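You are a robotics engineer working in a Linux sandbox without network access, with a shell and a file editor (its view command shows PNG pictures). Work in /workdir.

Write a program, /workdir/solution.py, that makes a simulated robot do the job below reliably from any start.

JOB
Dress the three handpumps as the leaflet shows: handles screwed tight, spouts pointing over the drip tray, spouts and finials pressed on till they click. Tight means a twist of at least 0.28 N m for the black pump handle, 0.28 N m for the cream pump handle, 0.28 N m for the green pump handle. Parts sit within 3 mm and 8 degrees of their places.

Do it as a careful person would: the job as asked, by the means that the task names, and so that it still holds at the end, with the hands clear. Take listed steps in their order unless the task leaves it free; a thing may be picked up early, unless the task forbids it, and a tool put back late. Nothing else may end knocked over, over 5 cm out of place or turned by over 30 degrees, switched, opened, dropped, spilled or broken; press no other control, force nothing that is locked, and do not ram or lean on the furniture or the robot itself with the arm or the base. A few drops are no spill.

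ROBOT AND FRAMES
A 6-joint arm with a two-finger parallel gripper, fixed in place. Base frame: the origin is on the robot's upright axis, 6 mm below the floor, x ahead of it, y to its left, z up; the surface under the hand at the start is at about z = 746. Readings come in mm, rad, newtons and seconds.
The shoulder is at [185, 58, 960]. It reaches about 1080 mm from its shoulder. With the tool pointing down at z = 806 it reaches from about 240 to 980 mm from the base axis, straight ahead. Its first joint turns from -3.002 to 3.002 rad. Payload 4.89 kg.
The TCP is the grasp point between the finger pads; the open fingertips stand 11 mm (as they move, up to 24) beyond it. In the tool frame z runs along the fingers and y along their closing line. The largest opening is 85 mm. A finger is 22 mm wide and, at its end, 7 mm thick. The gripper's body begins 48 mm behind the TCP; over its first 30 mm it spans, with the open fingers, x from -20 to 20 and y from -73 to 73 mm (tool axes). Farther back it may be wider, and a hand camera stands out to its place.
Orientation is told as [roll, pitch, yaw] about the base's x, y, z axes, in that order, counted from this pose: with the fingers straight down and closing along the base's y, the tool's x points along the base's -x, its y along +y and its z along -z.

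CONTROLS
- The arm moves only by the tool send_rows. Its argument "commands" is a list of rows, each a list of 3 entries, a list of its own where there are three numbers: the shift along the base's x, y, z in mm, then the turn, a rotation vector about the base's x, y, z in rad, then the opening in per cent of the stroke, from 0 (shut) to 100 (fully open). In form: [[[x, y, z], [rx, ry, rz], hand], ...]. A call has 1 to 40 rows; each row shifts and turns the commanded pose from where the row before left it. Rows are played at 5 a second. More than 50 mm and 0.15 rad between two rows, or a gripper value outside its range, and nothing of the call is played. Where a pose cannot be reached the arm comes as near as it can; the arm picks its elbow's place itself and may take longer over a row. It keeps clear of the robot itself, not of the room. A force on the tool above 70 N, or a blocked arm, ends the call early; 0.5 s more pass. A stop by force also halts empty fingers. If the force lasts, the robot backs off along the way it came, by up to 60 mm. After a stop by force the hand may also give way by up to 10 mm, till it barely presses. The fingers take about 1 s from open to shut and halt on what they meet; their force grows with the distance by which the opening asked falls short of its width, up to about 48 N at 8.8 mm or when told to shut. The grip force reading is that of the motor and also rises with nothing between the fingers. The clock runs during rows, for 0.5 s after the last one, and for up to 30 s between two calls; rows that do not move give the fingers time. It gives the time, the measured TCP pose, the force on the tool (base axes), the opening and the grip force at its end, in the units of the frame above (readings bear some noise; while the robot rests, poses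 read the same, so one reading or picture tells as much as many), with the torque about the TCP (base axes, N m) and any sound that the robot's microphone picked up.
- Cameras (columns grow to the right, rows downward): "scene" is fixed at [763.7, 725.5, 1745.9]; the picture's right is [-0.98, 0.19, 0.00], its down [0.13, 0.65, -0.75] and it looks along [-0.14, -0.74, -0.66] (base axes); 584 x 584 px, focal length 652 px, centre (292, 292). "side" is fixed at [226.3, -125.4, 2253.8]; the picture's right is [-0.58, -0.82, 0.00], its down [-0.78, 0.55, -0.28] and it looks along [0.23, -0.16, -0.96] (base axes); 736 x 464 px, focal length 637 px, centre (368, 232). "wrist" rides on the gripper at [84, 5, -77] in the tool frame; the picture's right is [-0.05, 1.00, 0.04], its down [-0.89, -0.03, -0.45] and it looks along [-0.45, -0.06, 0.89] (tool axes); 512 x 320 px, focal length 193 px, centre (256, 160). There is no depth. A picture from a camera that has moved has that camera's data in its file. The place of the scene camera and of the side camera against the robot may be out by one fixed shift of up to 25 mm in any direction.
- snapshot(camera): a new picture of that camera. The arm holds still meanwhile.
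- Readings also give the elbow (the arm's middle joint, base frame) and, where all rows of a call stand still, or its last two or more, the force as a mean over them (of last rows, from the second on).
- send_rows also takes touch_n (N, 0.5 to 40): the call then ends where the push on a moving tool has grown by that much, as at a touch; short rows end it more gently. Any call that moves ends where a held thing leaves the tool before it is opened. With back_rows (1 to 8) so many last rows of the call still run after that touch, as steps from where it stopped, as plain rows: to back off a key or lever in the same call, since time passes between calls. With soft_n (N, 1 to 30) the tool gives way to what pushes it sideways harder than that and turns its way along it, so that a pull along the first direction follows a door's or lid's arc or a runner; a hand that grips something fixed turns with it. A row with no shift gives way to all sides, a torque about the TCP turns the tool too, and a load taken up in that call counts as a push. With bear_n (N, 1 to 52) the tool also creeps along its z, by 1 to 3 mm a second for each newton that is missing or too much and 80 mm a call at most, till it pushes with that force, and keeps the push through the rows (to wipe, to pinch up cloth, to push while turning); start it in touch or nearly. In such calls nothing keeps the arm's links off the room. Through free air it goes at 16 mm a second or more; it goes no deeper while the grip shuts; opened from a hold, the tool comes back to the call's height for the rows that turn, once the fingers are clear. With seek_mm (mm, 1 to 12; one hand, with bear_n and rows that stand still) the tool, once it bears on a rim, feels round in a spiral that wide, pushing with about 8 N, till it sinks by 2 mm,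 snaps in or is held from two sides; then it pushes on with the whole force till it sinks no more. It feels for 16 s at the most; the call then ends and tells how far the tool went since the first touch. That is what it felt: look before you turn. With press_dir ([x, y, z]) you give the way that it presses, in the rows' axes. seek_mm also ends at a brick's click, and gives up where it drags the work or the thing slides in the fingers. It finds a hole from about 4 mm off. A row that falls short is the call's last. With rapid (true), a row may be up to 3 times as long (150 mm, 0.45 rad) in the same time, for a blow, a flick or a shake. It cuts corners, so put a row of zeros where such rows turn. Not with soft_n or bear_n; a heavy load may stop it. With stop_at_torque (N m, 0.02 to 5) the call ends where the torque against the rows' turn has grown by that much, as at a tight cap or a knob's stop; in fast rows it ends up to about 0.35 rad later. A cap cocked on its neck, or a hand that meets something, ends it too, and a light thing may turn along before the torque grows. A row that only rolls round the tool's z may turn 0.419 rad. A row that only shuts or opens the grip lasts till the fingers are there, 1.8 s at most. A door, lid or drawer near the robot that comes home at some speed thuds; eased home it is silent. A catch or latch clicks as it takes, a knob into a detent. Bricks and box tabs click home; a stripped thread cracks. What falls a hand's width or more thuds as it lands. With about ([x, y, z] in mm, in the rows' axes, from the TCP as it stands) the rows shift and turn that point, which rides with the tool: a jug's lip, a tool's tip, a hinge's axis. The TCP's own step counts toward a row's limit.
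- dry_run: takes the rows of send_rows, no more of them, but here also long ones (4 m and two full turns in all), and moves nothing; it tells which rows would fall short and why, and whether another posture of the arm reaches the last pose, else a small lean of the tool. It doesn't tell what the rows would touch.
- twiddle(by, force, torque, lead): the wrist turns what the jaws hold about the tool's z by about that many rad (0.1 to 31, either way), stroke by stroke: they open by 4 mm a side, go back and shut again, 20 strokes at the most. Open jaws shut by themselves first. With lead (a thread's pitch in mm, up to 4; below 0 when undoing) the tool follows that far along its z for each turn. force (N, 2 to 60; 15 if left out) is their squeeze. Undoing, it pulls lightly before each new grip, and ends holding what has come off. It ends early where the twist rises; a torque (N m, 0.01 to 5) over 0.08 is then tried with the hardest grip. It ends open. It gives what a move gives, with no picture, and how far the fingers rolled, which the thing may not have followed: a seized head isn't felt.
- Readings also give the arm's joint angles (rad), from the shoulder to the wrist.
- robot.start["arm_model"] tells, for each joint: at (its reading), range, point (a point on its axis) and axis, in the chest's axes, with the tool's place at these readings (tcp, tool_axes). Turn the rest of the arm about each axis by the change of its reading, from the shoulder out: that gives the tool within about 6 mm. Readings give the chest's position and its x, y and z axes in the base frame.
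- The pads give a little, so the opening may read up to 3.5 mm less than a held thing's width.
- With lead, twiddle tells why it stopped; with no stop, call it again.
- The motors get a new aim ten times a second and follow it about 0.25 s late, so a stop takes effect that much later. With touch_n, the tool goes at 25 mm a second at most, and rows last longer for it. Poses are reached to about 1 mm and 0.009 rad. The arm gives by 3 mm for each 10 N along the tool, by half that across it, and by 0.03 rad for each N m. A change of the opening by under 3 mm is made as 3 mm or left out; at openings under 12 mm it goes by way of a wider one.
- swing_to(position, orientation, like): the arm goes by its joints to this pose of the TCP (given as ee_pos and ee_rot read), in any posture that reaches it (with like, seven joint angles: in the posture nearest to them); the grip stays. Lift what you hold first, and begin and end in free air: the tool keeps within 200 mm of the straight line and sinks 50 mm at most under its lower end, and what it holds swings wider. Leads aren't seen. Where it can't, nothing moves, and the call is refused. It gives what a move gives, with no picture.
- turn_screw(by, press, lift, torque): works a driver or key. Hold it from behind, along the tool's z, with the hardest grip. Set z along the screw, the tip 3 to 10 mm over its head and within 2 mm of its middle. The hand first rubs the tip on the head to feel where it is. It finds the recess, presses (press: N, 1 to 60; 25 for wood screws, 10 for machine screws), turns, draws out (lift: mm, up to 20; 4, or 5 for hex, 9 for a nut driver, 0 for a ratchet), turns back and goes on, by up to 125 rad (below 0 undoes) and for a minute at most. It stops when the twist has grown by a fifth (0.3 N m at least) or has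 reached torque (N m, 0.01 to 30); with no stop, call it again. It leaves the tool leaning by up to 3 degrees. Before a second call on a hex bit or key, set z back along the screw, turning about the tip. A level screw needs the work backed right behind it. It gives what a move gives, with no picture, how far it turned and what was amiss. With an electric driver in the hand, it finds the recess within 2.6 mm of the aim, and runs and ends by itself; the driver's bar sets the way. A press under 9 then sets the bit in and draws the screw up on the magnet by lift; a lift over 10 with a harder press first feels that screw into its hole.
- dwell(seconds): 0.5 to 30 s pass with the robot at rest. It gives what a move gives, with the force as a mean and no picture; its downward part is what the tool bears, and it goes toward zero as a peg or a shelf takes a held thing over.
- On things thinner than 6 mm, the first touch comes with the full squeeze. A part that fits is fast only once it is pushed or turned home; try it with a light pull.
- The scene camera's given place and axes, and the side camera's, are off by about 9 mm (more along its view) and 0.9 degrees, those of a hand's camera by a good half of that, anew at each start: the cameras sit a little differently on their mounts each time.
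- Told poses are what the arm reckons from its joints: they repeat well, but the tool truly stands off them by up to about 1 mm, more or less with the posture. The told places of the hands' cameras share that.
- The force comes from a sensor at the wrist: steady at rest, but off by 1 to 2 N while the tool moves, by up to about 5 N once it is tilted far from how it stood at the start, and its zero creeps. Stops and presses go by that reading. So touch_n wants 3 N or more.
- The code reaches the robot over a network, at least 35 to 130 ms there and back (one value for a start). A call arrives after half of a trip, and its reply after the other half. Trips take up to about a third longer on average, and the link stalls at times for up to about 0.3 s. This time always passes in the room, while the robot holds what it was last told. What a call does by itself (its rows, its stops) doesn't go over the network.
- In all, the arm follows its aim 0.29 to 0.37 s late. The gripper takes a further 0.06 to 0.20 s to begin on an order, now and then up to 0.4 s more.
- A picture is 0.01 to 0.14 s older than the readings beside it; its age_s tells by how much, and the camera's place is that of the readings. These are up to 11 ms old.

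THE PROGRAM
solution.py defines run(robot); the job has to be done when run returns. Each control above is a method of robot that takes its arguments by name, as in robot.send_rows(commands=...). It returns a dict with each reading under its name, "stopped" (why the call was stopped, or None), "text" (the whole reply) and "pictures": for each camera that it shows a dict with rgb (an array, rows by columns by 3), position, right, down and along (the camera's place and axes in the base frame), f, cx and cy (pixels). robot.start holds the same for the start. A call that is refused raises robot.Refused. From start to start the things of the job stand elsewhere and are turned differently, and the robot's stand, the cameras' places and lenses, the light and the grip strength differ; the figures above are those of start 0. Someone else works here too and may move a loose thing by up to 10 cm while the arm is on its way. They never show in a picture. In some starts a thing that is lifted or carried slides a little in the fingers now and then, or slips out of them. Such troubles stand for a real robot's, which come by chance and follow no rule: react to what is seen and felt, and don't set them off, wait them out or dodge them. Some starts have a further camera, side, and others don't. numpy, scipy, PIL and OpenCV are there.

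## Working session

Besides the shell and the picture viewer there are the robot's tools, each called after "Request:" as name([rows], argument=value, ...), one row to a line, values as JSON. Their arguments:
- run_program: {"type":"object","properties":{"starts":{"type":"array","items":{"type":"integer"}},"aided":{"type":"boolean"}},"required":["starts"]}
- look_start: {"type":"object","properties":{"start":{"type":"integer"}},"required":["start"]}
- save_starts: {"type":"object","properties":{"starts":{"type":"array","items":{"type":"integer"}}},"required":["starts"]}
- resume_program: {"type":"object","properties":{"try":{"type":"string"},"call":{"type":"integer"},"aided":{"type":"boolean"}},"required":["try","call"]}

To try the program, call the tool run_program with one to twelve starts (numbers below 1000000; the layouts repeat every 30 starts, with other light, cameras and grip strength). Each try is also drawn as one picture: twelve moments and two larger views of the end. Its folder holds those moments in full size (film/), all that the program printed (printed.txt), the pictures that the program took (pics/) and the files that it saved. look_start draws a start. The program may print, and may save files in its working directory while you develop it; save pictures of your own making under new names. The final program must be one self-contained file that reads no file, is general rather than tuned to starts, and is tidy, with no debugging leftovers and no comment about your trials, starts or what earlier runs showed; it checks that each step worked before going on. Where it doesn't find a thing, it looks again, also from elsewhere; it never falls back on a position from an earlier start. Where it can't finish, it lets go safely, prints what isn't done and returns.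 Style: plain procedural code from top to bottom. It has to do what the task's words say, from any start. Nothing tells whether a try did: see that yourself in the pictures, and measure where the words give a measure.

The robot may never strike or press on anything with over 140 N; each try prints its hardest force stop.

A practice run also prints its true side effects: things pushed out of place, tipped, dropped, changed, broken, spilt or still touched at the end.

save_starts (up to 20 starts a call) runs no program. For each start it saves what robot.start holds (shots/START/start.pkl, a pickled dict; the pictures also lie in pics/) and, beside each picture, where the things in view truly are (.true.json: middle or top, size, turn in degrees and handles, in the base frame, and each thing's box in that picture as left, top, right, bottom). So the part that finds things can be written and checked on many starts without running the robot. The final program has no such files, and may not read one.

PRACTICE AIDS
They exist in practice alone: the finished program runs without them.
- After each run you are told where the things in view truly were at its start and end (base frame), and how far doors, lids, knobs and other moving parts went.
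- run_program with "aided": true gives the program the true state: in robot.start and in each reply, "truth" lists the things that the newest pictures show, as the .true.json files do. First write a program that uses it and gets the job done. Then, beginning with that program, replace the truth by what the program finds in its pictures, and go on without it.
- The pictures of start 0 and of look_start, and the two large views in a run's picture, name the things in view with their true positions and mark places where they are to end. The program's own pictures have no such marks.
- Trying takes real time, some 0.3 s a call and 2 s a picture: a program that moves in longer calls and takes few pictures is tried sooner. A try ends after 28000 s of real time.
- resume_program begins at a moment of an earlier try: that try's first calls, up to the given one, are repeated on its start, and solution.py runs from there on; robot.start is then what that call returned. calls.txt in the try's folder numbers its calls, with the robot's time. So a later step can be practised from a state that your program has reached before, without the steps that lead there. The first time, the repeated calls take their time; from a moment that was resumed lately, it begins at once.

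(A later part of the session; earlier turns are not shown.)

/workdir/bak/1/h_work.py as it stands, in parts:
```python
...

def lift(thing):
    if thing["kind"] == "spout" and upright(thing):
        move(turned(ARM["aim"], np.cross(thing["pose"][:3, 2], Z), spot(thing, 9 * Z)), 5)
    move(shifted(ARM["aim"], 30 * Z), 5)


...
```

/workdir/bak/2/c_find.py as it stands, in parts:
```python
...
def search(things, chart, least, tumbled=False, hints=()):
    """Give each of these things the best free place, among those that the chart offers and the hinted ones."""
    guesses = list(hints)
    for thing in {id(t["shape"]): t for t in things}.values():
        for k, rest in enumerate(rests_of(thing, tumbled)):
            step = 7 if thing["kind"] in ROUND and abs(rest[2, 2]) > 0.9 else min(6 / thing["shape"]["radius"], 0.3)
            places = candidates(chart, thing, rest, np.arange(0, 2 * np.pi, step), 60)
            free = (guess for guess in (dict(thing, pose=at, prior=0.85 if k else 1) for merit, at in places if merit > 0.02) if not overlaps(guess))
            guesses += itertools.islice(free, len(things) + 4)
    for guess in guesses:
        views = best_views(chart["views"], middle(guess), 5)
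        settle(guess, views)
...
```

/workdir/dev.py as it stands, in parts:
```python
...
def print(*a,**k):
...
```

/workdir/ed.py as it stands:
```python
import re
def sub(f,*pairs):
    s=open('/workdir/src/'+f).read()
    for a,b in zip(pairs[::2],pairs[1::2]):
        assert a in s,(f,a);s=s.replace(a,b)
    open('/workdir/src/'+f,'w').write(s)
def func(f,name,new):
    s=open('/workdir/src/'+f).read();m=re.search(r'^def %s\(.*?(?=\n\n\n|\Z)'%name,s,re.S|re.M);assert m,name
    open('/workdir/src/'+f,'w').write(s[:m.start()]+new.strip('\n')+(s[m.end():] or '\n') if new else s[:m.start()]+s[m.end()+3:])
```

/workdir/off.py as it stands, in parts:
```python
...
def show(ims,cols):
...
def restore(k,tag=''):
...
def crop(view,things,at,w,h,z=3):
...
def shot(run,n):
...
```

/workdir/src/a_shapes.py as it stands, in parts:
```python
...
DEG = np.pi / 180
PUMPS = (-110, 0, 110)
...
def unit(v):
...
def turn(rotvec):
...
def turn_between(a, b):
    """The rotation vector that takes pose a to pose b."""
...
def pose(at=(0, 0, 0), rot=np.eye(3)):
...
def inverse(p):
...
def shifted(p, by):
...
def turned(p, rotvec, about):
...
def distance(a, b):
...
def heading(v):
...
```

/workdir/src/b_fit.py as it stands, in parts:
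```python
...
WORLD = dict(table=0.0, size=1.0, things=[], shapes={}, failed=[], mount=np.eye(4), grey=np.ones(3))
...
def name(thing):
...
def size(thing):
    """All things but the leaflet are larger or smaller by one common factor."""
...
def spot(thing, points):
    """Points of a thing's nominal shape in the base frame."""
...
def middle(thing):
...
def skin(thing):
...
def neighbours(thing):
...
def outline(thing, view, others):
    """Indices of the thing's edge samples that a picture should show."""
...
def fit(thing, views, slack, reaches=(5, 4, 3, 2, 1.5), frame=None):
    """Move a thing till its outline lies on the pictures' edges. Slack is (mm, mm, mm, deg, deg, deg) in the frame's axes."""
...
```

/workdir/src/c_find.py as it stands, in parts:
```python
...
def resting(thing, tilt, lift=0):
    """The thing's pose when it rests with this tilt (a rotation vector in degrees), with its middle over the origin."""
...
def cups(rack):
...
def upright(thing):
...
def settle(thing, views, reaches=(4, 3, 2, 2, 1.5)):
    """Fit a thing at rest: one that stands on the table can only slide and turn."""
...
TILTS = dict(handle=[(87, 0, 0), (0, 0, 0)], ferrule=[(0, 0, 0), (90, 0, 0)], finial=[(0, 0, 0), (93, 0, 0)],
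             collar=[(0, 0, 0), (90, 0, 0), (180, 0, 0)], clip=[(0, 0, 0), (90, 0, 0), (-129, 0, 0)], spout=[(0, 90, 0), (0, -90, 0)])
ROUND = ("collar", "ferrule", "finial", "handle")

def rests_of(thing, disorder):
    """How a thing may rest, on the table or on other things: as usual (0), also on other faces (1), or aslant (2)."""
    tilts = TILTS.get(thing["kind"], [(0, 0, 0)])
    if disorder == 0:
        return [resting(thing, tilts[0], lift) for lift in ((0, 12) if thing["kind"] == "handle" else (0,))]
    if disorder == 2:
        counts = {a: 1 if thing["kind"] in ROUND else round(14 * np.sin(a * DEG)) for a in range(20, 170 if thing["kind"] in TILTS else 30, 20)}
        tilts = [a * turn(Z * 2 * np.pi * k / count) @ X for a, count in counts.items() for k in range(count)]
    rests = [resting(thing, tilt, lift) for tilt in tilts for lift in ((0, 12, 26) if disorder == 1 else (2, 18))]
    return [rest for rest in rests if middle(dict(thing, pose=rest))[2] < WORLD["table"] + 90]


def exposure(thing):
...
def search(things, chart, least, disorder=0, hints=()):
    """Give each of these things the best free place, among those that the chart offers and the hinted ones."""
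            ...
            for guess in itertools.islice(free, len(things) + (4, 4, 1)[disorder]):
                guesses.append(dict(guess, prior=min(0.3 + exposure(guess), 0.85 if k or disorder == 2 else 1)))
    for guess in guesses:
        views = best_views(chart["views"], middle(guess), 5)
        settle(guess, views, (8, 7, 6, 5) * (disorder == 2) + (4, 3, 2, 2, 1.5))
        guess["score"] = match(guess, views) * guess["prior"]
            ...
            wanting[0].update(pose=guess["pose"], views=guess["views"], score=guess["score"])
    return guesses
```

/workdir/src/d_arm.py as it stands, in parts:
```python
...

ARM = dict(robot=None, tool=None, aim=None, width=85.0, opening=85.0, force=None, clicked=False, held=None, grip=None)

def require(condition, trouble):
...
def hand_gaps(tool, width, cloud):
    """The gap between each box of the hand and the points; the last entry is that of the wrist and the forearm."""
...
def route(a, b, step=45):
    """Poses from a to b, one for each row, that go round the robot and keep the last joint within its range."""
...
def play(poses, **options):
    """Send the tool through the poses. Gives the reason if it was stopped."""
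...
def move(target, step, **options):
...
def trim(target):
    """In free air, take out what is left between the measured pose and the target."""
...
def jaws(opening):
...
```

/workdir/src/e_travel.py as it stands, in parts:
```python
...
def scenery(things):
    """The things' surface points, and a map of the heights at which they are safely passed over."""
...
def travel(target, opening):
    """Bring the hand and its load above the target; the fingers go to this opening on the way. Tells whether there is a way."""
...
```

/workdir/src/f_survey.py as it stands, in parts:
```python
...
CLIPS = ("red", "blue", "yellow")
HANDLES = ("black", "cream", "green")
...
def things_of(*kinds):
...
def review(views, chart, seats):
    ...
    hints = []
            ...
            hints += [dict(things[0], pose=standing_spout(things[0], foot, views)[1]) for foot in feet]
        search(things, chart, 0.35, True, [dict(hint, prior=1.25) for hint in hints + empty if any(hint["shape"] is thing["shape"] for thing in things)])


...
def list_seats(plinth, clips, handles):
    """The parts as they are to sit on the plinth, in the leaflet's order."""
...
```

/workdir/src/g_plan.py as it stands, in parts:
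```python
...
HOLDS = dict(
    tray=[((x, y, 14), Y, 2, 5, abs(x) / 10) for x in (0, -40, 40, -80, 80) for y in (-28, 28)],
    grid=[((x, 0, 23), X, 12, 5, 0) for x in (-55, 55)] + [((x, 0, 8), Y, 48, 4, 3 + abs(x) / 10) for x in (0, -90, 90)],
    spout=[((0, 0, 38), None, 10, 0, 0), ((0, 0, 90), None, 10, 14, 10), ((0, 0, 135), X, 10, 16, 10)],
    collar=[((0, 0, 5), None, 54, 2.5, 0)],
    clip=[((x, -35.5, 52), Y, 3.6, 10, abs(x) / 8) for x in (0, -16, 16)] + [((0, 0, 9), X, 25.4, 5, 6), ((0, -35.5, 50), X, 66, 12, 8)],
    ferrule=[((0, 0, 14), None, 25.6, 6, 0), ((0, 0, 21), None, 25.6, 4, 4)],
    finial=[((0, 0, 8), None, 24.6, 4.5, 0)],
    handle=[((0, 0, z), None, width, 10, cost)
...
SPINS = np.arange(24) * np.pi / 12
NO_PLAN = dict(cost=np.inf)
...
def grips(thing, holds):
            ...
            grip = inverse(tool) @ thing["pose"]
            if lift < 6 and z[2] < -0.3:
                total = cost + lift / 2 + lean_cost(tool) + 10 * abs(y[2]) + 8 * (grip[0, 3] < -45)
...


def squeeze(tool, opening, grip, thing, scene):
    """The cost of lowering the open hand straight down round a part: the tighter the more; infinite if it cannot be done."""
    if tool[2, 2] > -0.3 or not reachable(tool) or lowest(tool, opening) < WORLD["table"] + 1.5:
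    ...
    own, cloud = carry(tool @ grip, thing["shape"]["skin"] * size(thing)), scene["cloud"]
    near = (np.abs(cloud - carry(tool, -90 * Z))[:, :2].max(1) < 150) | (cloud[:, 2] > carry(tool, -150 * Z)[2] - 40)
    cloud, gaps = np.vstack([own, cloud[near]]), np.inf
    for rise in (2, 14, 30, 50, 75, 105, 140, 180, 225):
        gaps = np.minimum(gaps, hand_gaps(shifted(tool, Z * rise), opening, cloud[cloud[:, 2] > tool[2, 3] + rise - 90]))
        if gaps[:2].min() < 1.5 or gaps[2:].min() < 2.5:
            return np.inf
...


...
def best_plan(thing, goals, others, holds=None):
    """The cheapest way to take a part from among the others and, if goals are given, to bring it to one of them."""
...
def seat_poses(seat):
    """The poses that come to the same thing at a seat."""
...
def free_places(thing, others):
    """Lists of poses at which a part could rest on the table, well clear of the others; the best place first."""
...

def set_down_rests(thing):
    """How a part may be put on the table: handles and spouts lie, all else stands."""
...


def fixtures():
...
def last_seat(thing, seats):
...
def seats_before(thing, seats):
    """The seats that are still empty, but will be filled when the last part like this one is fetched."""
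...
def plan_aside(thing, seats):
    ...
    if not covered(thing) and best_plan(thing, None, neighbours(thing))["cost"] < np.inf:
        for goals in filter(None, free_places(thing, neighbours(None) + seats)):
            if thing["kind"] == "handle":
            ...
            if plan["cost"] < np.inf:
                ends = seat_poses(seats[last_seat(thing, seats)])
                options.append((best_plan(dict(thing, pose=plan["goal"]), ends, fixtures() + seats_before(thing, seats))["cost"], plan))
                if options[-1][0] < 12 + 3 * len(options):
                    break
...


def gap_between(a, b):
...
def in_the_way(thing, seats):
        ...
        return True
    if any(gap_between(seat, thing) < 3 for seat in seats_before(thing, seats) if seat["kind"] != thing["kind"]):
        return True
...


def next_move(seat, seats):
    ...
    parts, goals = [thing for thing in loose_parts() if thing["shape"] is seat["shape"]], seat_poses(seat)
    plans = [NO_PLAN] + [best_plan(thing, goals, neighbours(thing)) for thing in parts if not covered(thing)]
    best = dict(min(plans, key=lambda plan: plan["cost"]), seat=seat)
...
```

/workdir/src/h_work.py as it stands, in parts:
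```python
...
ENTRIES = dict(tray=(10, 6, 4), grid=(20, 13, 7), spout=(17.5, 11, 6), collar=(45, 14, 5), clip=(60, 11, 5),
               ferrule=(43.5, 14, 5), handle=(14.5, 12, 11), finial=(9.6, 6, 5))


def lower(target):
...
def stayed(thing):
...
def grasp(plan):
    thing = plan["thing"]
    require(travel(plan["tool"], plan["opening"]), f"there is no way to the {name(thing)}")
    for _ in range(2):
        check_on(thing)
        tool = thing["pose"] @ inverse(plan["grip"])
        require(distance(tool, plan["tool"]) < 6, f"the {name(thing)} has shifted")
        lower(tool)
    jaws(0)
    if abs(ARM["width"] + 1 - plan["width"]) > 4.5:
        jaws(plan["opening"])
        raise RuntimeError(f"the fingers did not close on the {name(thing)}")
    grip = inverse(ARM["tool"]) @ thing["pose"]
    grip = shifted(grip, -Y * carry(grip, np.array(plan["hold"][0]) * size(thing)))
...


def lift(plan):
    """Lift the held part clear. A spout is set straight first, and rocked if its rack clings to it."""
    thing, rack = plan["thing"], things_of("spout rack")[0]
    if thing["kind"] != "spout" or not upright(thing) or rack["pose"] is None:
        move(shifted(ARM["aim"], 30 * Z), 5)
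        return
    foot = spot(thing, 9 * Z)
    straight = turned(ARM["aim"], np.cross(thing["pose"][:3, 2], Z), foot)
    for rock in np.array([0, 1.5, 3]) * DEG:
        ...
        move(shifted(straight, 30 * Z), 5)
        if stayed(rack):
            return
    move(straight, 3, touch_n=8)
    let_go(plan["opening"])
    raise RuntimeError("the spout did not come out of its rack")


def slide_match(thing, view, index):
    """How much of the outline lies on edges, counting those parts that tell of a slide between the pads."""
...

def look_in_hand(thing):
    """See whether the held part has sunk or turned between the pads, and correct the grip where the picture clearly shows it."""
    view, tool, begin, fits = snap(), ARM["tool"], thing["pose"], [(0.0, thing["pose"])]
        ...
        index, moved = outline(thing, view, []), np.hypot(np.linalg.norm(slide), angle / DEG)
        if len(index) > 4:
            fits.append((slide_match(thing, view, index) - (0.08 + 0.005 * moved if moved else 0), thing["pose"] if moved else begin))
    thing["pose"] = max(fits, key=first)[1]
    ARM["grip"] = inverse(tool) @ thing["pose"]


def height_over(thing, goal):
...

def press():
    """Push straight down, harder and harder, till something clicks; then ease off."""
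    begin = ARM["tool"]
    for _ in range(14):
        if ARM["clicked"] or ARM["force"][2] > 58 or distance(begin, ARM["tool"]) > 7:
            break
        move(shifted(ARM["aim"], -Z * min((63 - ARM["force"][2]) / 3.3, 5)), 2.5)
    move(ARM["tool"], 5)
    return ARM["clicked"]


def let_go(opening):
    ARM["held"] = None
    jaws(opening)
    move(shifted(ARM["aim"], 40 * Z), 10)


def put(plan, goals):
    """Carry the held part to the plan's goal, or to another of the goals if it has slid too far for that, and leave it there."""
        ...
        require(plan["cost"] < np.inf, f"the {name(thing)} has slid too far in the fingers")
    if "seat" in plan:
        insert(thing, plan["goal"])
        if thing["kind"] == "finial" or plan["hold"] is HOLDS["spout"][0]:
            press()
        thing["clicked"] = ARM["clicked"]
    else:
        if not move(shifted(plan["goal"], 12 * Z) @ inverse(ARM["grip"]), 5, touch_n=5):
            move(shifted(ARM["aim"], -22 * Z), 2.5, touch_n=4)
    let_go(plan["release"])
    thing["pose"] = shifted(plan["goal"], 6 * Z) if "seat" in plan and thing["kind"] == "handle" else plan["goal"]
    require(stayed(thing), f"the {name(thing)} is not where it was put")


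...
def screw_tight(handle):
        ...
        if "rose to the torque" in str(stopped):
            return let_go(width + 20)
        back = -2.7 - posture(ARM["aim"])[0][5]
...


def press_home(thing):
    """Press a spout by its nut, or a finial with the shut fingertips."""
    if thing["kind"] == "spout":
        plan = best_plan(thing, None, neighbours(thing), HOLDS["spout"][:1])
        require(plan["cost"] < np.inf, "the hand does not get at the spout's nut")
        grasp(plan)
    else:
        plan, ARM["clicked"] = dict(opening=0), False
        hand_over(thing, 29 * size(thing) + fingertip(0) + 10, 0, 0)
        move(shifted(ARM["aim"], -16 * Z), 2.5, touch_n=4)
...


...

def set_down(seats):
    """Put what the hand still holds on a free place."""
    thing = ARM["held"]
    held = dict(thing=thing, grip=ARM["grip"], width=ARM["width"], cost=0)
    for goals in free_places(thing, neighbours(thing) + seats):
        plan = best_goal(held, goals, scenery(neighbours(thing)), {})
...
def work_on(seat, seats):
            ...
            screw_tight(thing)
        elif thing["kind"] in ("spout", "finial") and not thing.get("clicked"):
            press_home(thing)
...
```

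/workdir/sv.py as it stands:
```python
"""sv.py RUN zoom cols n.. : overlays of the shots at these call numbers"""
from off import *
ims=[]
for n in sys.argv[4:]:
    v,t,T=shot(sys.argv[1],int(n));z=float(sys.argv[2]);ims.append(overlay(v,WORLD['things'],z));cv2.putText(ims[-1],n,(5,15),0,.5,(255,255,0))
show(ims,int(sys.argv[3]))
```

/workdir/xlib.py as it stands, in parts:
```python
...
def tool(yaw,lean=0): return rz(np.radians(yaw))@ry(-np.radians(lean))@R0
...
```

View /workdir/v/a.png

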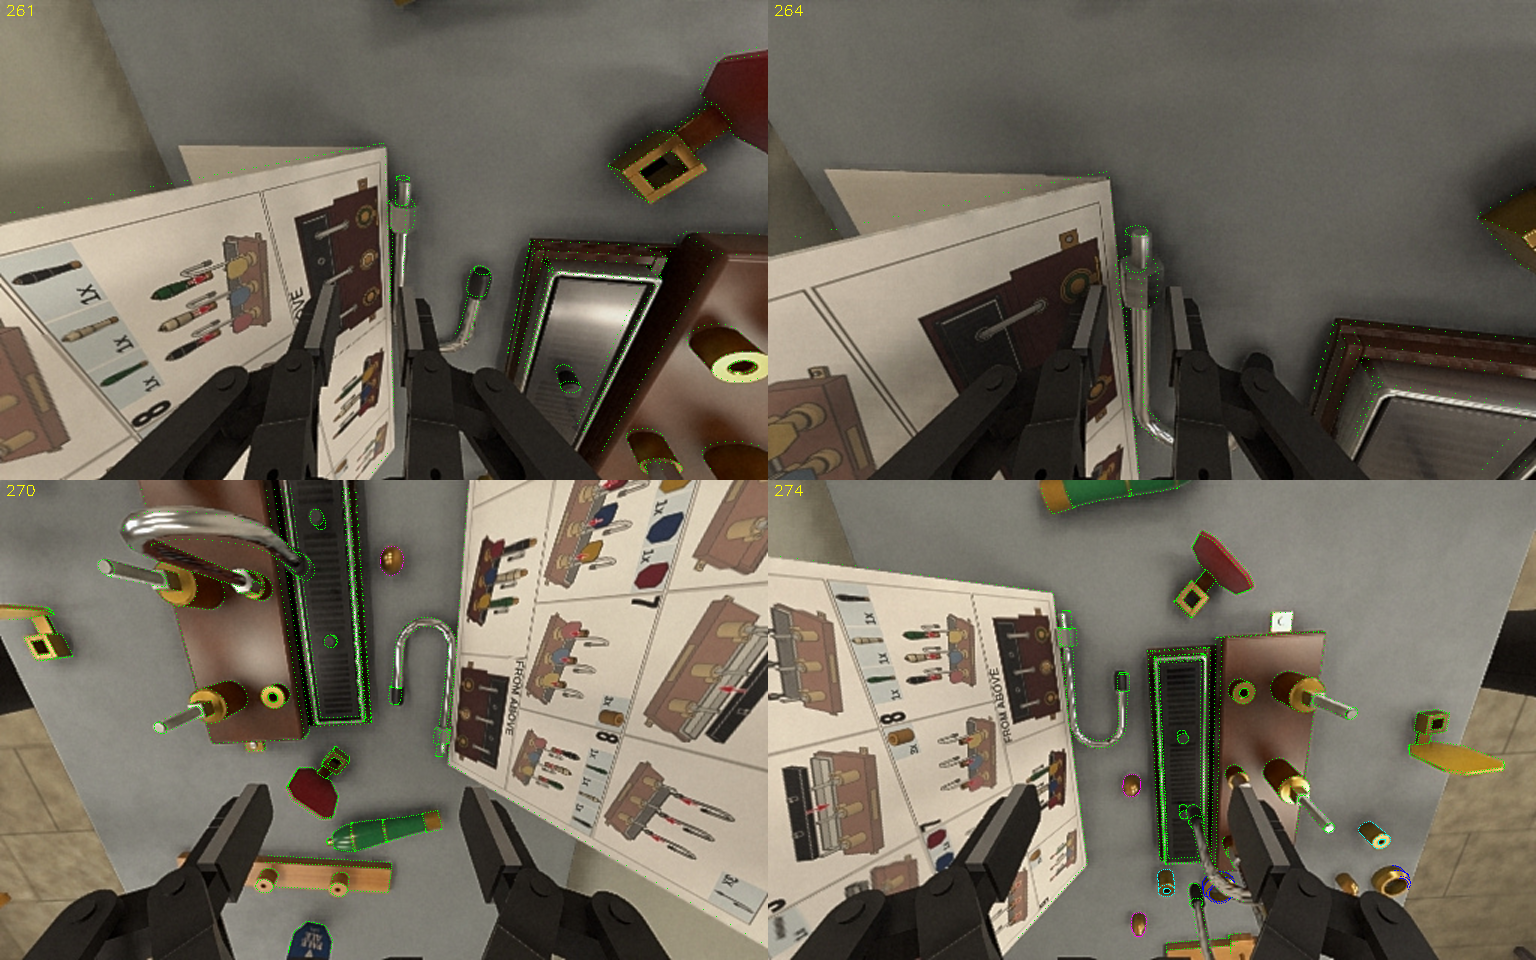

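```bash
cd /workdir && mkdir -p bak/3 && cp src/* dev.py bak/3/ && python3 - <<'E'
from ed import *
sub('g_plan.py',
'''    spout=[((0, 0, 38), None, 10, 0, 0), ((0, 0, 90), None, 10, 14, 10), ((0, 0, 135), X, 10, 16, 10)],''',
'''    spout=[((0, 0, 38), None, 10, 0, 0), ((0, 0, 90), None, 10, 14, 10), ((0, 0, 135), X, 10, 16, 14)]
    + [((0, y, z), None, 10, 6, cost) for y, z, cost in ((0, 56, 14), (0, 88, 15), (0, 120, 18), (64, 108, 24))],''',
'''    clip=[((x, -35.5, 52), Y, 3.6, 10, abs(x) / 8) for x in (0, -16, 16)] + [((0, 0, 9), X, 25.4, 5, 6), ((0, -35.5, 50), X, 66, 12, 8)],''',
'''    clip=[((x, -35.5, 52), Y, 3.6, 10, abs(x) / 8) for x in (0, -16, 16)]
    + [((0, 0, 9), X, 25.4, 5, 6), ((0, -35.5, 50), X, 66, 12, 8), ((0, 0, 14), X, 25.4, 3, 14)],''',
'''    finial=[((0, 0, 8), None, 24.6, 4.5, 0)],''',
'''    finial=[((0, 0, 8), None, 24.6, 4.5, 0), ((0, 0, 13), None, 24.6, 4, 14)],''',
'''            if lift < 6 and z[2] < -0.3:''','''            if lift < (6 if upright(thing) else min(depth - 2.5, 6)) and z[2] < -0.3:''',
'''def squeeze(tool, opening, grip, thing, scene):
    """The cost of lowering the open hand straight down round a part: the tighter the more; infinite if it cannot be done."""''',
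'''def backed_off(tool, thing, share=1.0):
    """Where the open hand goes first when it leaves a part: up, or from a spout backward, as a finger may be under its arch."""
    return shifted(tool, 45 * share * (-tool[:3, 2] if thing["kind"] == "spout" else Z))


def squeeze(tool, opening, grip, thing, scene):
    """The cost of lowering the open hand round a part: the tighter the more; infinite if it cannot be done."""''',
'''    for rise in (2, 14, 30, 50, 75, 105, 140, 180, 225):
        gaps = np.minimum(gaps, hand_gaps(shifted(tool, Z * rise), opening, cloud[cloud[:, 2] > tool[2, 3] + rise - 90]))
''','''    for way in (2, 14, 28, 45, 70, 100, 135, 175, 225):
        at = shifted(backed_off(tool, thing, min(way / 45, 1)), Z * max(way - 45, 0))
        gaps = np.minimum(gaps, hand_gaps(at, opening, cloud[cloud[:, 2] > at[2, 3] - 90]))
''',
'''[:, :2].max(1) < 150)''','''[:, :2].max(1) < 165)''',
'''def set_down_rests(thing):''','''def free_holes(spout):
    """Lists of poses in which a spout could stand for the time being, one for each empty socket and cup."""
    plinth, rack = things_of("plinth", "spout rack")
    others = cKDTree(scenery(neighbours(spout))["cloud"])
    feet = [*spot(plinth, [(x, 55, 31) for x in PUMPS])] + ([] if rack["pose"] is None else [*cups(rack)])
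    for foot in feet:
        stands = [dict(spout, pose=pose(foot, turn(Z * spin))) for spin in SPINS]
        if np.linalg.norm(foot - spout["pose"][:3, 3]) > 8 or ARM["held"] is spout:
            yield [stand["pose"] for stand in stands if others.query(skin(stand)[skin(stand)[:, 2] > foot[2] + 40])[0].min() > 12]


def parking_places(thing, seats):
    holes = free_holes(thing) if thing["kind"] == "spout" else []
    return filter(None, itertools.chain(holes, free_places(thing, neighbours(ARM["held"]) + seats)))


def set_down_rests(thing):''',
'''        for goals in filter(None, free_places(thing, neighbours(None) + seats)):''','''        for goals in parking_places(thing, seats):''',
'''                ends = seat_poses(seats[last_seat(thing, seats)])
                options.append((best_plan(dict(thing, pose=plan["goal"]), ends, fixtures() + seats_before(thing, seats))["cost"], plan))
''','''                parked, ends = dict(thing, pose=plan["goal"]), seat_poses(seats[last_seat(thing, seats)])
                filled = [seat for seat in seats_before(thing, seats) if gap_between(seat, parked) > 3]
                options.append((best_plan(parked, ends, fixtures() + filled)["cost"] + plan["cost"] / 4, plan))
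''',
'''if options[-1][0] < 12 + 3 * len(options):''','''if min(map(first, options)) < 14 + 3 * len(options):''',
'''if seat["kind"] != thing["kind"]):''','''if seat["shape"] is not thing["shape"]):''',
'''    plans = [NO_PLAN] + [best_plan(''','''    parts = [thing for thing in parts if gap_between(seat, thing) < 3] or parts
    plans = [NO_PLAN] + [best_plan(''')
E
cat > t9.py <<'E'
"""nut grip options at the three seats for several sizes"""
from off import *
for k in map(int,sys.argv[1:]):
  V,T=restore(k);P=WORLD['things'][0]
  for s in (0.93,1.0,1.04,1.08):
    WORLD['size']=s;seats=list_seats(P,CLIPS,HANDLES);out=[]
    for i in (2,3,4):
        p=best_plan(seats[i],None,WORLD['things'][:2]+seats[:i],HOLDS['spout'][:1])
        if p['cost']<np.inf:
            z=p['tool'][:3,2]@P['pose'][:3,:3];out.append('c%.0f lean %.0f dir %.0f cam%+.0f open %.0f'%(p['cost'],np.arccos(-z[2])/DEG,heading(-z)/DEG,np.sign(p['tool'][2,0]),p['opening']))
        else: out.append('none')
    print(k,s,' | '.join(out))
E
export OMP_NUM_THREADS=1 OPENBLAS_NUM_THREADS=1; python3 t9.py 12 0 19
```

```text
12 0.93 c5 lean 24 dir -90 cam-1 open 27 | c5 lean 24 dir -90 cam-1 open 27 | c5 lean 24 dir -90 cam-1 open 27
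12 1.0 c5 lean 39 dir 180 cam-1 open 28 | c5 lean 39 dir -0 cam-1 open 28 | c5 lean 39 dir -0 cam-1 open 28
12 1.04 c5 lean 39 dir 180 cam-1 open 28 | c5 lean 39 dir -0 cam-1 open 28 | c5 lean 39 dir -0 cam-1 open 28
12 1.08 c5 lean 39 dir 180 cam-1 open 29 | c5 lean 39 dir -0 cam-1 open 29 | c5 lean 39 dir -0 cam-1 open 29
0 0.93 c5 lean 24 dir -90 cam-1 open 27 | c5 lean 24 dir -90 cam-1 open 27 | c5 lean 24 dir -90 cam-1 open 27
0 1.0 c5 lean 39 dir -0 cam-1 open 28 | c5 lean 39 dir -0 cam-1 open 28 | c5 lean 39 dir -0 cam-1 open 28
0 1.04 c5 lean 39 dir -0 cam-1 open 28 | c5 lean 39 dir -0 cam-1 open 28 | c5 lean 39 dir -0 cam-1 open 28
0 1.08 c5 lean 39 dir -0 cam-1 open 29 | c5 lean 39 dir -0 cam-1 open 29 | c5 lean 39 dir -0 cam-1 open 29
19 0.93 c5 lean 24 dir -90 cam-1 open 27 | c5 lean 24 dir -90 cam-1 open 27 | c5 lean 24 dir -90 cam-1 open 27
19 1.0 c5 lean 39 dir 180 cam-1 open 28 | c5 lean 39 dir -0 cam-1 open 28 | c5 lean 39 dir -0 cam-1 open 28
19 1.04 c5 lean 39 dir 180 cam-1 open 28 | c5 lean 39 dir -0 cam-1 open 28 | c5 lean 39 dir -0 cam-1 open 28
19 1.08 c5 lean 39 dir 180 cam-1 open 29 | c5 lean 39 dir -0 cam-1 open 29 | c5 lean 39 dir -0 cam-1 open 29
```

```bash
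cd /workdir && export OMP_NUM_THREADS=1 OPENBLAS_NUM_THREADS=1; cat t8.py; python3 lg.py 020_start12 190 208 | cut -c1-170; python3 sv.py 020_start12 1.5 2 199 201 230 232
```

```text
"""slide check on recorded in-hand shots with simulated slides: prints foot error (horizontal, vertical) before>after"""
from off import *
import off,re,collections
rng=np.random.default_rng(1);R=collections.defaultdict(list)
for run in sys.argv[1:]:
    S=open_run(run);holds=[(int(l[:4]),eval(re.search(r'hold (\(.*?\))',l)[1])) for l in open(f'runs/{run}/log.txt') if 'PLAN' in l and 'hold' in l]
    for n in [n for n in S if S[n]['state']['tag']=='inhand']:
        v,t,T=shot(run,n);off.snap=lambda:v;t['pinched']=[h for c,h in holds if c<n][-1];true=t['pose'];tool=ARM['tool'];out=[]
        for k in range(3):
            d=rng.uniform(3,8)*(k==1)+rng.uniform(0,5)*(k==2);a=rng.uniform(3,9)*rng.choice([-1,1])*DEG*(k==2)
            t['pose']=turned(shifted(true,-d*(tool[:3,:3]@t['sag'])),tool[:3,1]*a,spot(dict(t,pose=true),t['pinched']))
            def err(): e=spot(t,t['shape']['corners'][t['shape']['corners'][:,2]<1])-spot(dict(t,pose=true),t['shape']['corners'][t['shape']['corners'][:,2]<1]);return np.linalg.norm(e.mean(0)[:2]),np.abs(e[:,2]).max()
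            e0=err();look_in_hand(t);out.append(e0+err())
        off.snap=snap;R[t['kind']+(str(t['pinched'][2]) if t['kind']=='spout' else '')].append(out)
        if max(out[0])>2: print('false?',run,n,name(t),np.round(out[0][2:],1))
for k,r in R.items():
    r=np.array(r);print(k,len(r),'| shift: h>3:',(r[:,1,2]>3).sum(),'v>3:',(r[:,1,3]>3).sum(),'| turn: h>3:',(r[:,2,0]>3).sum(),'->',(r[:,2,2]>3).sum(),'v>3:',(r[:,2,1]>3).sum(),'->',(r[:,2,3]>3).sum(),'max',r[:,1:,2:].max((0,1)).round(1))
 190 508.2 . (2, array([0. , 0.1, 1.4])) {touch_n: 6} p [285.8, -631.4, 907.5] F [-0.6, 0.1, 0.5] T [0.0, -0.07, -0.01] w 28.1 
 191 508.2 check spout moved(tool) [-0.1 0. 0.1] [-0. 0.1 -0.3] edge 0.72 paint 0.93 
 192 509.4 . (2, array([ 0.4, -0. , 0.3])) {touch_n: 6} p [286.9, -631.2, 908.1] F [-0.2, 0.3, 0.2] T [-0.03, -0.03, -0.01] w 28.1 
 193 510.6 . (2, array([-0.7, -0.2, -0.3])) {touch_n: 6} p [285.5, -631.3, 908.3] F [-0.4, -0.8, -0.2] T [0.14, -0.05, 0.0] w 28.1 
 194 511.7 . (2, array([ 0.7, -0.1, -0.5])) {touch_n: 6} p [286.5, -630.8, 907.2] F [0.2, -0.1, -0.4] T [0.05, 0.03, -0.01] w 28.1 
 195 513.5 . (2, array([0., 0., 0.])) p [286.4, -630.9, 907.2] F [-0.3, 0.0, -0.5] T [0.04, 0.0, -0.01] w 10.1 
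 196 514.6 . (2, array([-1.7, 0.8, 0. ])) {touch_n: 8} p [285.1, -630.4, 907.2] F [0.2, 1.0, -0.2] T [0.1, -0.07, -0.01] w 10.1 
 197 516.6 . (6, array([ 0., 0., 21.])) p [284.8, -630.3, 928.1] F [0.3, -0.9, -1.3] T [0.17, 0.07, -0.02] w 10.1 
 198 517.9 . (3, array([0., 0., 9.])) p [284.7, -630.2, 937.0] F [-0.1, -0.6, -1.8] T [0.11, 0.0, -0.02] w 10.1 
 199 517.9 stayed spout rack moved(tool) [0. 0. 0.] [0. 0. 0.] edge 0.74 paint 0.64 
 200 519.8 . (5, array([ 0. , 0. , 117.8])) p [284.8, -630.1, 1055.2] F [0.0, 0.6, -1.3] T [-0.03, 0.02, -0.01] w 10.1 
 201 524.7 . (21, array([312.3, 268.6, -73.4])) p [596.8, -361.7, 981.7] F [0.0, -0.1, -0.8] T [0.04, 0.01, -0.02] w 10.1 
 202 524.7 inhand spout moved(tool) [0. 0. 0.] [0. 0. 0.] edge 0.45 paint 0.88 
 203 527.2 . (8, array([ 0. , 0. , -33.9])) {touch_n: 5} p [596.9, -361.7, 947.8] F [0.4, -0.2, -1.4] T [0.06, 0.09, -0.01] w 10.1 
 204 527.2 inhand spout moved(tool) [0. 0. 0.] [0. 0. 0.] edge 0.44 paint 0.70 
 205 528.4 . (2, array([-0.1, -0.2, 0.4])) {touch_n: 5} p [596.8, -361.6, 948.3] F [-0.1, 0.0, -1.6] T [0.05, 0.01, -0.02] w 10.1 
 206 531.5 . (15, array([ 0., 0., -34.])) {touch_n: 4} p [596.3, -361.9, 925.1] F [-0.3, 0.0, 0.3] T [0.12, 0.02, 0.0] w 10.1 stopped in row 13: the force on the tool cha
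 206 531.5 INSERTED spout [-0.6 0.3 1.8] [ 0.1 0. -0.1]
 207 533.0 . (2, array([0., 0., 0.])) p [596.8, -362.0, 925.2] F [-1.0, 0.1, 0.0] T [0.0, -0.14, -0.01] w 26.5 
 208 535.0 . (6, array([ 0., 0., 40.])) p [596.8, -362.0, 965.0] F [-0.3, 0.9, -0.2] T [-0.12, -0.04, -0.03] w 26.5 Traceback (most recent call last):
  File "/workdir/sv.py", line 5, in <module>
    v,t,T=shot(sys.argv[1],int(n));z=float(sys.argv[2]);ims.append(overlay(v,WORLD['things'],z));cv2.putText(ims[-1],n,(5,15),0,.5,(255,255,0))
          ~~~~^^^^^^^^^^^^^^^^^^^^
  File "/workdir/off.py", line 57, in shot
    s=open_run(run)[n];st=s['state'];WORLD.update(st['world'])
      ~~~~~~~~~~~~~^^^
KeyError: 201
```

View /workdir/v/a.png

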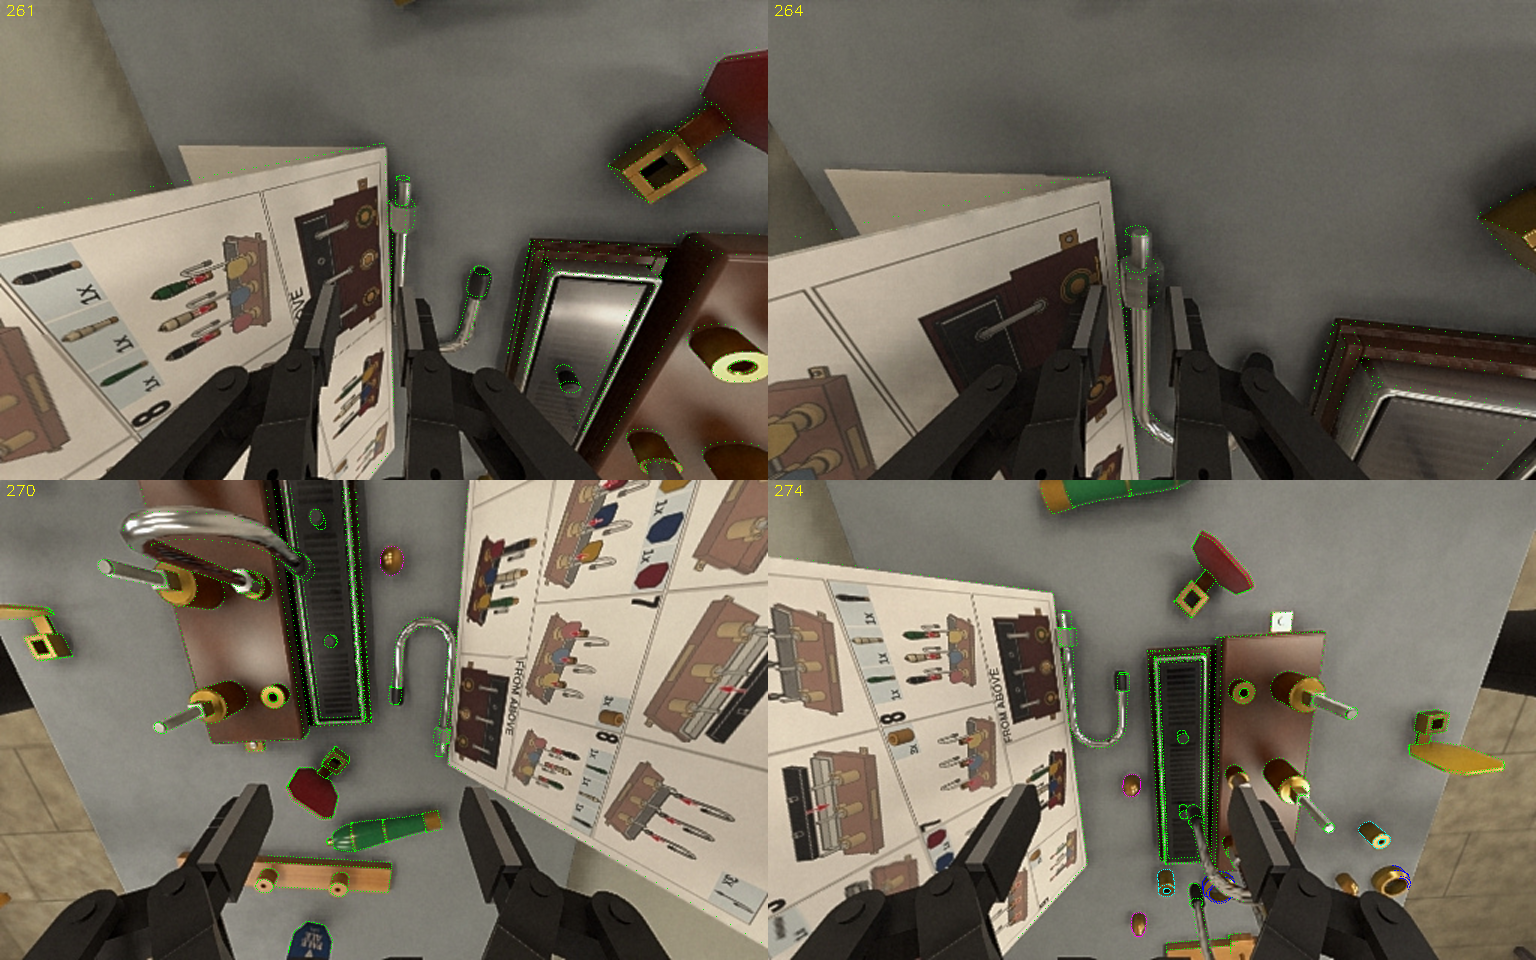

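```bash
cd /workdir && export OMP_NUM_THREADS=1 OPENBLAS_NUM_THREADS=1; cat > t.py <<'E'
from off import *
import off
ims=[]
for n in (202,204,230,232):
    v,t,T=shot('020_start12',n);off.snap=lambda:v;t['pinched']=(0,0,135);t['sag']=-ARM['tool'][2,:3];b=t['pose'];tool=ARM['tool'];out=[]
    pads=pose(spot(t,t['pinched']),tool[:3,:3])
    for a in np.arange(-12,12.1,1.5):
        best=0
        for d in (0,3,6,9):
            t['pose']=shifted(turned(b,tool[:3,1]*a*DEG,pads[:3,3]),-Z*d);fit(t,[v],(.25,.1,.25,0,.13,0),(3,2,2),pads);best=max(best,slide_match(t,v,outline(t,v,[])))
        out.append(round(best*100))
    t['pose']=b;look_in_hand(t);print(n,out,turn_between(b,t['pose'])@tool[:3,:3]/DEG,spot(t,t['pinched'])-pads[:3,3])
    ims.append(crop(v,[t],spot(t,(0,20,60)),380,700,3))
show(ims,4)
E
python3 t.py
```

```text
202 [8, 5, 7, 11, 10, 13, 14, 26, 29, 31, 30, 47, 52, 48, 31, 33, 29] [-0.    5.79  0.  ] [ 0.04 -0.03 -5.97]
204 [15, 15, 14, 22, 31, 47, 41, 31, 29, 38, 43, 45, 38, 29, 29, 17, 20] [0.   4.35 0.  ] [-0.02 -0.   -6.  ]
230 [7, 7, 5, 8, 10, 8, 13, 17, 29, 33, 32, 30, 54, 53, 34, 33, 34] [0.   7.24 0.  ] [ 0.05 -0.04 -2.97]
232 [18, 14, 10, 13, 31, 45, 44, 30, 29, 36, 30, 48, 45, 26, 29, 20, 19] [0.   4.35 0.  ] [-0.02 -0.01 -9.  ]
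```

View /workdir/v/a.png

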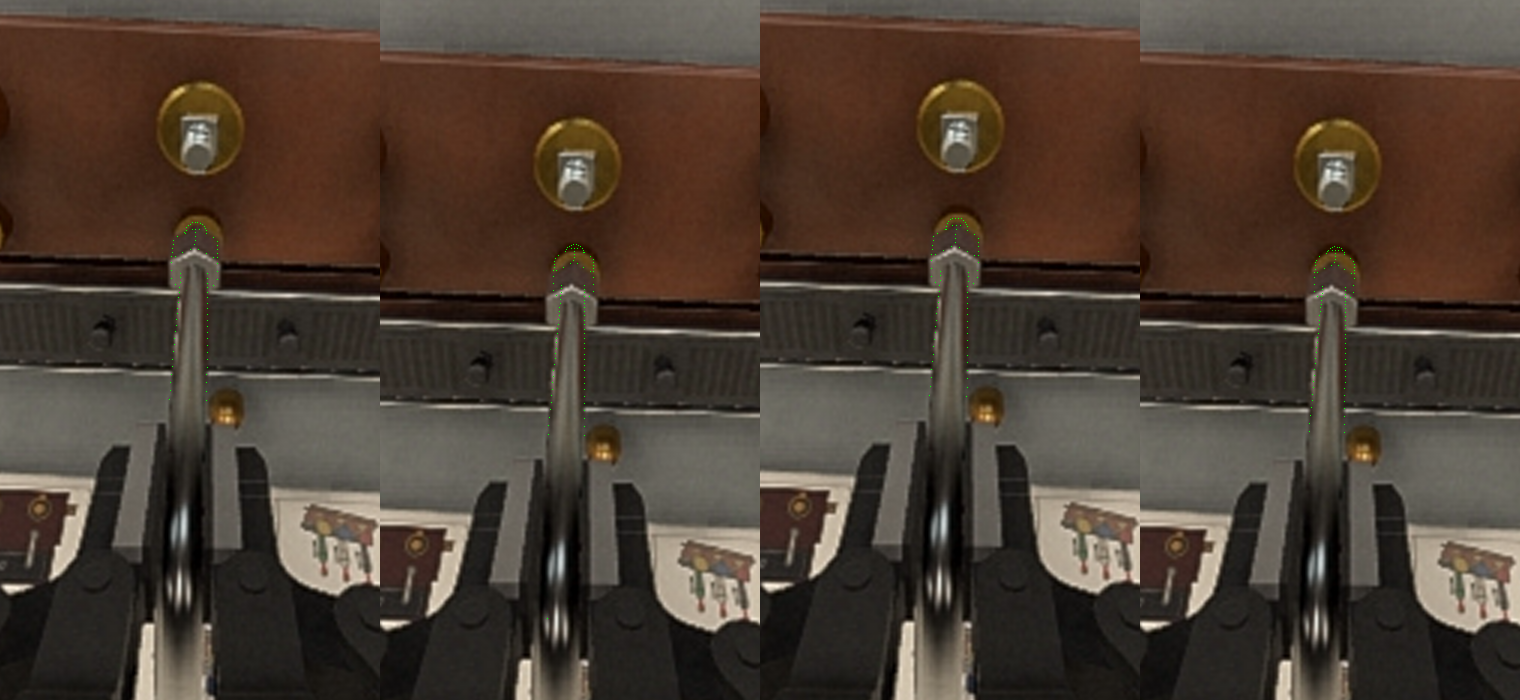

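```bash
cd /workdir && python3 - <<'E'
from ed import *
sub('g_plan.py',
'''    cloud, gaps = np.vstack([own, cloud[near]]), np.inf
''','''    others, gaps = cloud[near], np.inf
    cloud = np.vstack([own, others])
''',
'''        if gaps[:2].min() < 1.5''','''        if thing["kind"] == "spout":
            gaps = np.minimum(gaps, hand_gaps(shifted(tool, Z * way), opening, others[others[:, 2] > at[2, 3] - 90]))
        if gaps[:2].min() < 1.5''')
sub('d_arm.py','held=None, grip=None)','held=None, grip=None, leave=None)')
func('h_work.py','lower','''
def lower(*targets):
    """Go through poses nearby, watching for anything in the way."""
    poses = [p for leg in zip((ARM["aim"],) + targets, targets) for p in route(*leg, 5)]
    require(not play(poses + poses[-1:], touch_n=6), "the hand met something on its way down")
    trim(targets[-1])


def let_go():
    """If the hand is at a part, open it and draw it back."""
    if ARM["leave"] is not None:
        thing, opening = ARM["leave"]
        ARM.update(held=None, leave=None)
        jaws(opening)
        move(backed_off(ARM["aim"], thing), 10)
''')
sub('h_work.py','''def let_go(opening):
    ARM["held"] = None
    jaws(opening)
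    move(shifted(ARM["aim"], 40 * Z), 10)


''','',
'''    require(travel(plan["tool"], plan["opening"]), f"there is no way to the {name(thing)}")
    for _ in range(2):
''','''    require(travel(backed_off(plan["tool"], thing), plan["opening"]), f"there is no way to the {name(thing)}")
    for shares in ((1, 0), (0,)):
''',
'''        lower(tool)
    jaws(0)
    if abs(ARM["width"] + 1 - plan["width"]) > 4.5:
        jaws(plan["opening"])
        raise RuntimeError(f"the fingers did not close on the {name(thing)}")
''','''        ARM["leave"] = thing, plan["opening"]
        lower(*(backed_off(tool, thing, share) for share in shares))
    jaws(0)
    require(abs(ARM["width"] + 1 - plan["width"]) < 4.5, f"the fingers did not close on the {name(thing)}")
''',
'''def lift(plan):''','''def lift(thing):''',
'''    thing, rack = plan["thing"], things_of("spout rack")[0]
    if thing["kind"] != "spout" or not upright(thing) or rack["pose"] is None:''','''    if thing["kind"] != "spout" or not upright(thing):''',
'''    foot = spot(thing, 9 * Z)
''','''    foot, rack = spot(thing, 9 * Z), things_of("spout rack")[0]
''',
'''        if stayed(rack):''','''        if rack["pose"] is None or stayed(rack):''',
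'''    let_go(plan["opening"])
    raise RuntimeError("the spout''','''    let_go()
    raise RuntimeError("the spout''',
'''def look_in_hand(thing):
    """See whether the held part has sunk or turned between the pads, and correct the grip where the picture clearly shows it."""''',
'''def look_in_hand(thing, missed=()):
    """See whether the held part has sunk or turned between the pads, and correct the grip where the picture clearly shows it.

    Grips like those with which the part has missed its seat count as less likely.
    """''',
'''        if len(index) > 4:
            fits.append((slide_match(thing, view, index) - (0.08 + 0.005 * moved if moved else 0), thing["pose"] if moved else begin))
''','''        doubt = 0.08 * (moved > 0) + 0.005 * moved + 0.1 * sum(np.hypot(*(tool @ grip - thing["pose"])[:2, 3]) < 4 for grip in missed)
        if len(index) > 4:
            fits.append((slide_match(thing, view, index) - doubt, thing["pose"] if moved else begin))
''',
'''    lift(plan)
''','''    lift(plan["thing"])
''',
'''        set_down(seats)
''','''        set_down(seats)
    let_go()
''',
'''    lower(tool)
    return tool''','''    ARM["leave"] = thing, opening
    lower(tool)
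    return tool''',
'return let_go(width + 20)','return let_go()',
'''        plan, ARM["clicked"] = dict(opening=0), False
''','''        ARM["clicked"] = False
''',
'''    let_go(plan["opening"])
    require(thing["clicked"]''','''    let_go()
    require(thing["clicked"]''',
'''    for goals in free_places(thing, neighbours(thing) + seats):''','''    for goals in parking_places(thing, seats):''',
)
func('h_work.py','insert','''
def caught():
    """Whether the held part's foot is in a hole: it then meets the hole's wall to either side."""
    begin, felt = ARM["tool"], True
    for side in (1, -1):
        felt = felt and move(shifted(begin, 7 * side * unit(begin[:3, 1] * [1, 1, 0]) + Z), 1.5, touch_n=4)
        move(begin, 5)
    return felt


def insert(thing, goal):
    """Bring the held part over its seat and let it down by feel."""
    meets, entered, home = ENTRIES[thing["kind"]]
    above, missed = shifted(goal, Z * (meets * size(thing) + 7)), []
    for reaches in ((3, 5), (5,), (5, 9)):
        for look in (True, False):
            if not move(above @ inverse(ARM["grip"]), 5, touch_n=5):
                trim(above @ inverse(ARM["grip"]))
            if look:
                look_in_hand(thing, missed)
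        for reach in (0,) + reaches:
            if reach:
                play([ARM["aim"]] * 5, bear_n=8, seek_mm=reach, press_dir=[0, 0, -1])
            touched = move(shifted(ARM["aim"], Z * (goal[2, 3] - thing["pose"][2, 3] - 9)), 2.5, touch_n=4)
            if not touched or height_over(thing, goal) < home:
                break
        if touched and height_over(thing, goal) < entered and (thing["kind"] != "spout" or caught()):
            return
        missed.append(ARM["grip"])
        move(shifted(ARM["aim"], Z * (above[2, 3] + 10 - thing["pose"][2, 3])), 5)
    raise RuntimeError(f"the {name(thing)} did not go into its seat")
''')
func('h_work.py','press','''
def press():
    """Push straight down, harder and harder, till something clicks; then ease off. The arm gives most along the tool."""
    begin = ARM["tool"]
    give = -0.15 * (Z + begin[2, 2] * begin[:3, 2])
    for _ in range(14):
        if ARM["clicked"] or ARM["force"][2] > 58 or distance(begin, ARM["tool"]) > 7:
            break
        move(shifted(ARM["aim"], give * min(63 - ARM["force"][2], 16.5)), 2.5)
    move(ARM["tool"], 5)
    return ARM["clicked"]
''')
sub('h_work.py',
'''    if "seat" in plan:
        insert(thing, plan["goal"])
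        if thing["kind"] == "finial" or plan["hold"] is HOLDS["spout"][0]:
            press()
        thing["clicked"] = ARM["clicked"]
    else:
        if not move(shifted(plan["goal"], 12 * Z) @ inverse(ARM["grip"]), 5, touch_n=5):
            move(shifted(ARM["aim"], -22 * Z), 2.5, touch_n=4)
    let_go(plan["release"])
''','''    ARM["leave"] = thing, plan["release"]
    if "seat" in plan or thing["kind"] == "spout" and plan["goal"][2, 2] > 0.99:
        insert(thing, plan["goal"])
    elif not move(shifted(plan["goal"], 12 * Z) @ inverse(ARM["grip"]), 5, touch_n=5):
        move(shifted(ARM["aim"], -22 * Z), 2.5, touch_n=4)
    thing["clicked"] = "seat" in plan and thing["kind"] in SNAPPING and press()
    let_go()
''','''in ("spout", "finial") and not''','''in SNAPPING and not''',
'''finial=(9.6, 6, 5))
''','''finial=(9.6, 6, 5))
SNAPPING = ("spout", "finial")
''')
func('c_find.py','rests_of','''
def rests_of(thing, disorder):
    """How a thing may rest, on the table or on other things: as usual (0), also on other faces (1), or even aslant (2)."""
    tilts = TILTS.get(thing["kind"], [(0, 0, 0)])
    if disorder == 0:
        return [resting(thing, tilts[0], lift) for lift in ((0, 12) if thing["kind"] == "handle" else (0,))]
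    rests = [resting(thing, tilt, lift) for tilt in tilts for lift in (0, 12, 26)]
    for slant in range(20, 170 if thing["kind"] in TILTS else 30, 20) if disorder == 2 else ():
        count = 1 if thing["kind"] in ROUND else round(14 * np.sin(slant * DEG))
        rests += [resting(thing, slant * turn(Z * 2 * np.pi * k / count) @ X, lift) for k in range(count) for lift in (2, 18)]
    return [rest for rest in rests if middle(dict(thing, pose=rest))[2] < WORLD["table"] + 90]
''')
sub('c_find.py','0.85 if k or disorder == 2 else 1','0.85 if k else 1',
'''        settle(guess, views, (8, 7, 6, 5) * (disorder == 2) + (4, 3, 2, 2, 1.5))''','''        settle(guess, views, (8, 7, 6, 5) * (disorder == 2 and guess["prior"] < 1) + (4, 3, 2, 2, 1.5))''',
'''    return guesses
''','')
sub('f_survey.py','''        search(things, chart, 0.35, True, [dict(hint, prior=1.25) for hint in hints + empty if any(hint["shape"] is thing["shape"] for thing in things)])
''','''        search(things, chart, 0.45, 1, hints + empty)
        search(things, chart, 0.33, 2, hints + empty)
''')
E
sed -n '/^def review/,/^def list_seats/p' src/f_survey.py; cat t7.py
```

```text
def review(views, chart, seats):
    """Check the loose things against fresh pictures, and search for those that are no longer where they were."""
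    hints = []
    for thing in neighbours(None):
        inside = (middle(thing)[:2] - chart["low"]) / CELL
        if thing["kind"] not in ("plinth", "leaflet") and not thing.get("mounted") and (inside > 15).all() and (inside < np.array(chart["shape"]) - 15).all():
            near = best_views(views, middle(thing), 5)
            if thing.get("doubted") or support(thing, near) < 0.4:
                hints.append(dict(thing))
                thing.update(pose=None, doubted=False)
    empty = [seat for seat in seats if "part" not in seat][:1]
    missing = [thing for thing in WORLD["things"] if thing["pose"] is None]
    for group in SEARCH_ORDER:
        things = [thing for thing in missing if thing["kind"] in group]
        rack = things_of("spout rack")[0]
        if things and "spout" in group and rack["pose"] is not None:
            feet = [*cups(rack)] + [seat["pose"][:3, 3] for seat in empty if seat["kind"] == "spout"]
            hints += [dict(things[0], pose=standing_spout(things[0], foot, views)[1]) for foot in feet]
        search(things, chart, 0.45, 1, hints + empty)
        search(things, chart, 0.33, 2, hints + empty)


def look_again(thing, seats):
    """Look for a thing from several sides where it was last known, and if need be all over the table."""
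    if thing["pose"] is not None:
        at = np.r_[middle(thing)[:2], (middle(thing)[2] + WORLD["table"]) / 2]
        views = []
        for side, lean in ((-90, -10), (0, 0), (90, -10)):
            views += picture_of(at, heading(at - ARM["base"]) + side * DEG, lean, 340)
        if views:
            review(views, chart_round(views, at, 240), seats)
    if any(other["pose"] is None for other in WORLD["things"]):
        views = sum(sweep(), [])
        review(views, whole_chart(views), seats)
    thing["doubted"] = False


def list_seats(plinth, clips, handles):
from off import *
v,t,T=shot('020_start0',127);V=[view_of(1000+n) for n in (123,125,127)]
t=[q for q in WORLD['things'] if q.get('doubted')][0];at=middle(t);t['pose']=None;ch=chart_round(V,at,240);ims=[]
for d in (1,2):
    t0=time.time();G=search([t],ch,9,d);G.sort(key=lambda g:-g['score']);print(d,len(G),time.time()-t0,[(round(g['score'],2),middle(g).round().tolist()) for g in G[:8]])
for g in G[:2]: ims+=[crop(v,[g],middle(g),400,400,3) for v in V]
show(ims,3)
```

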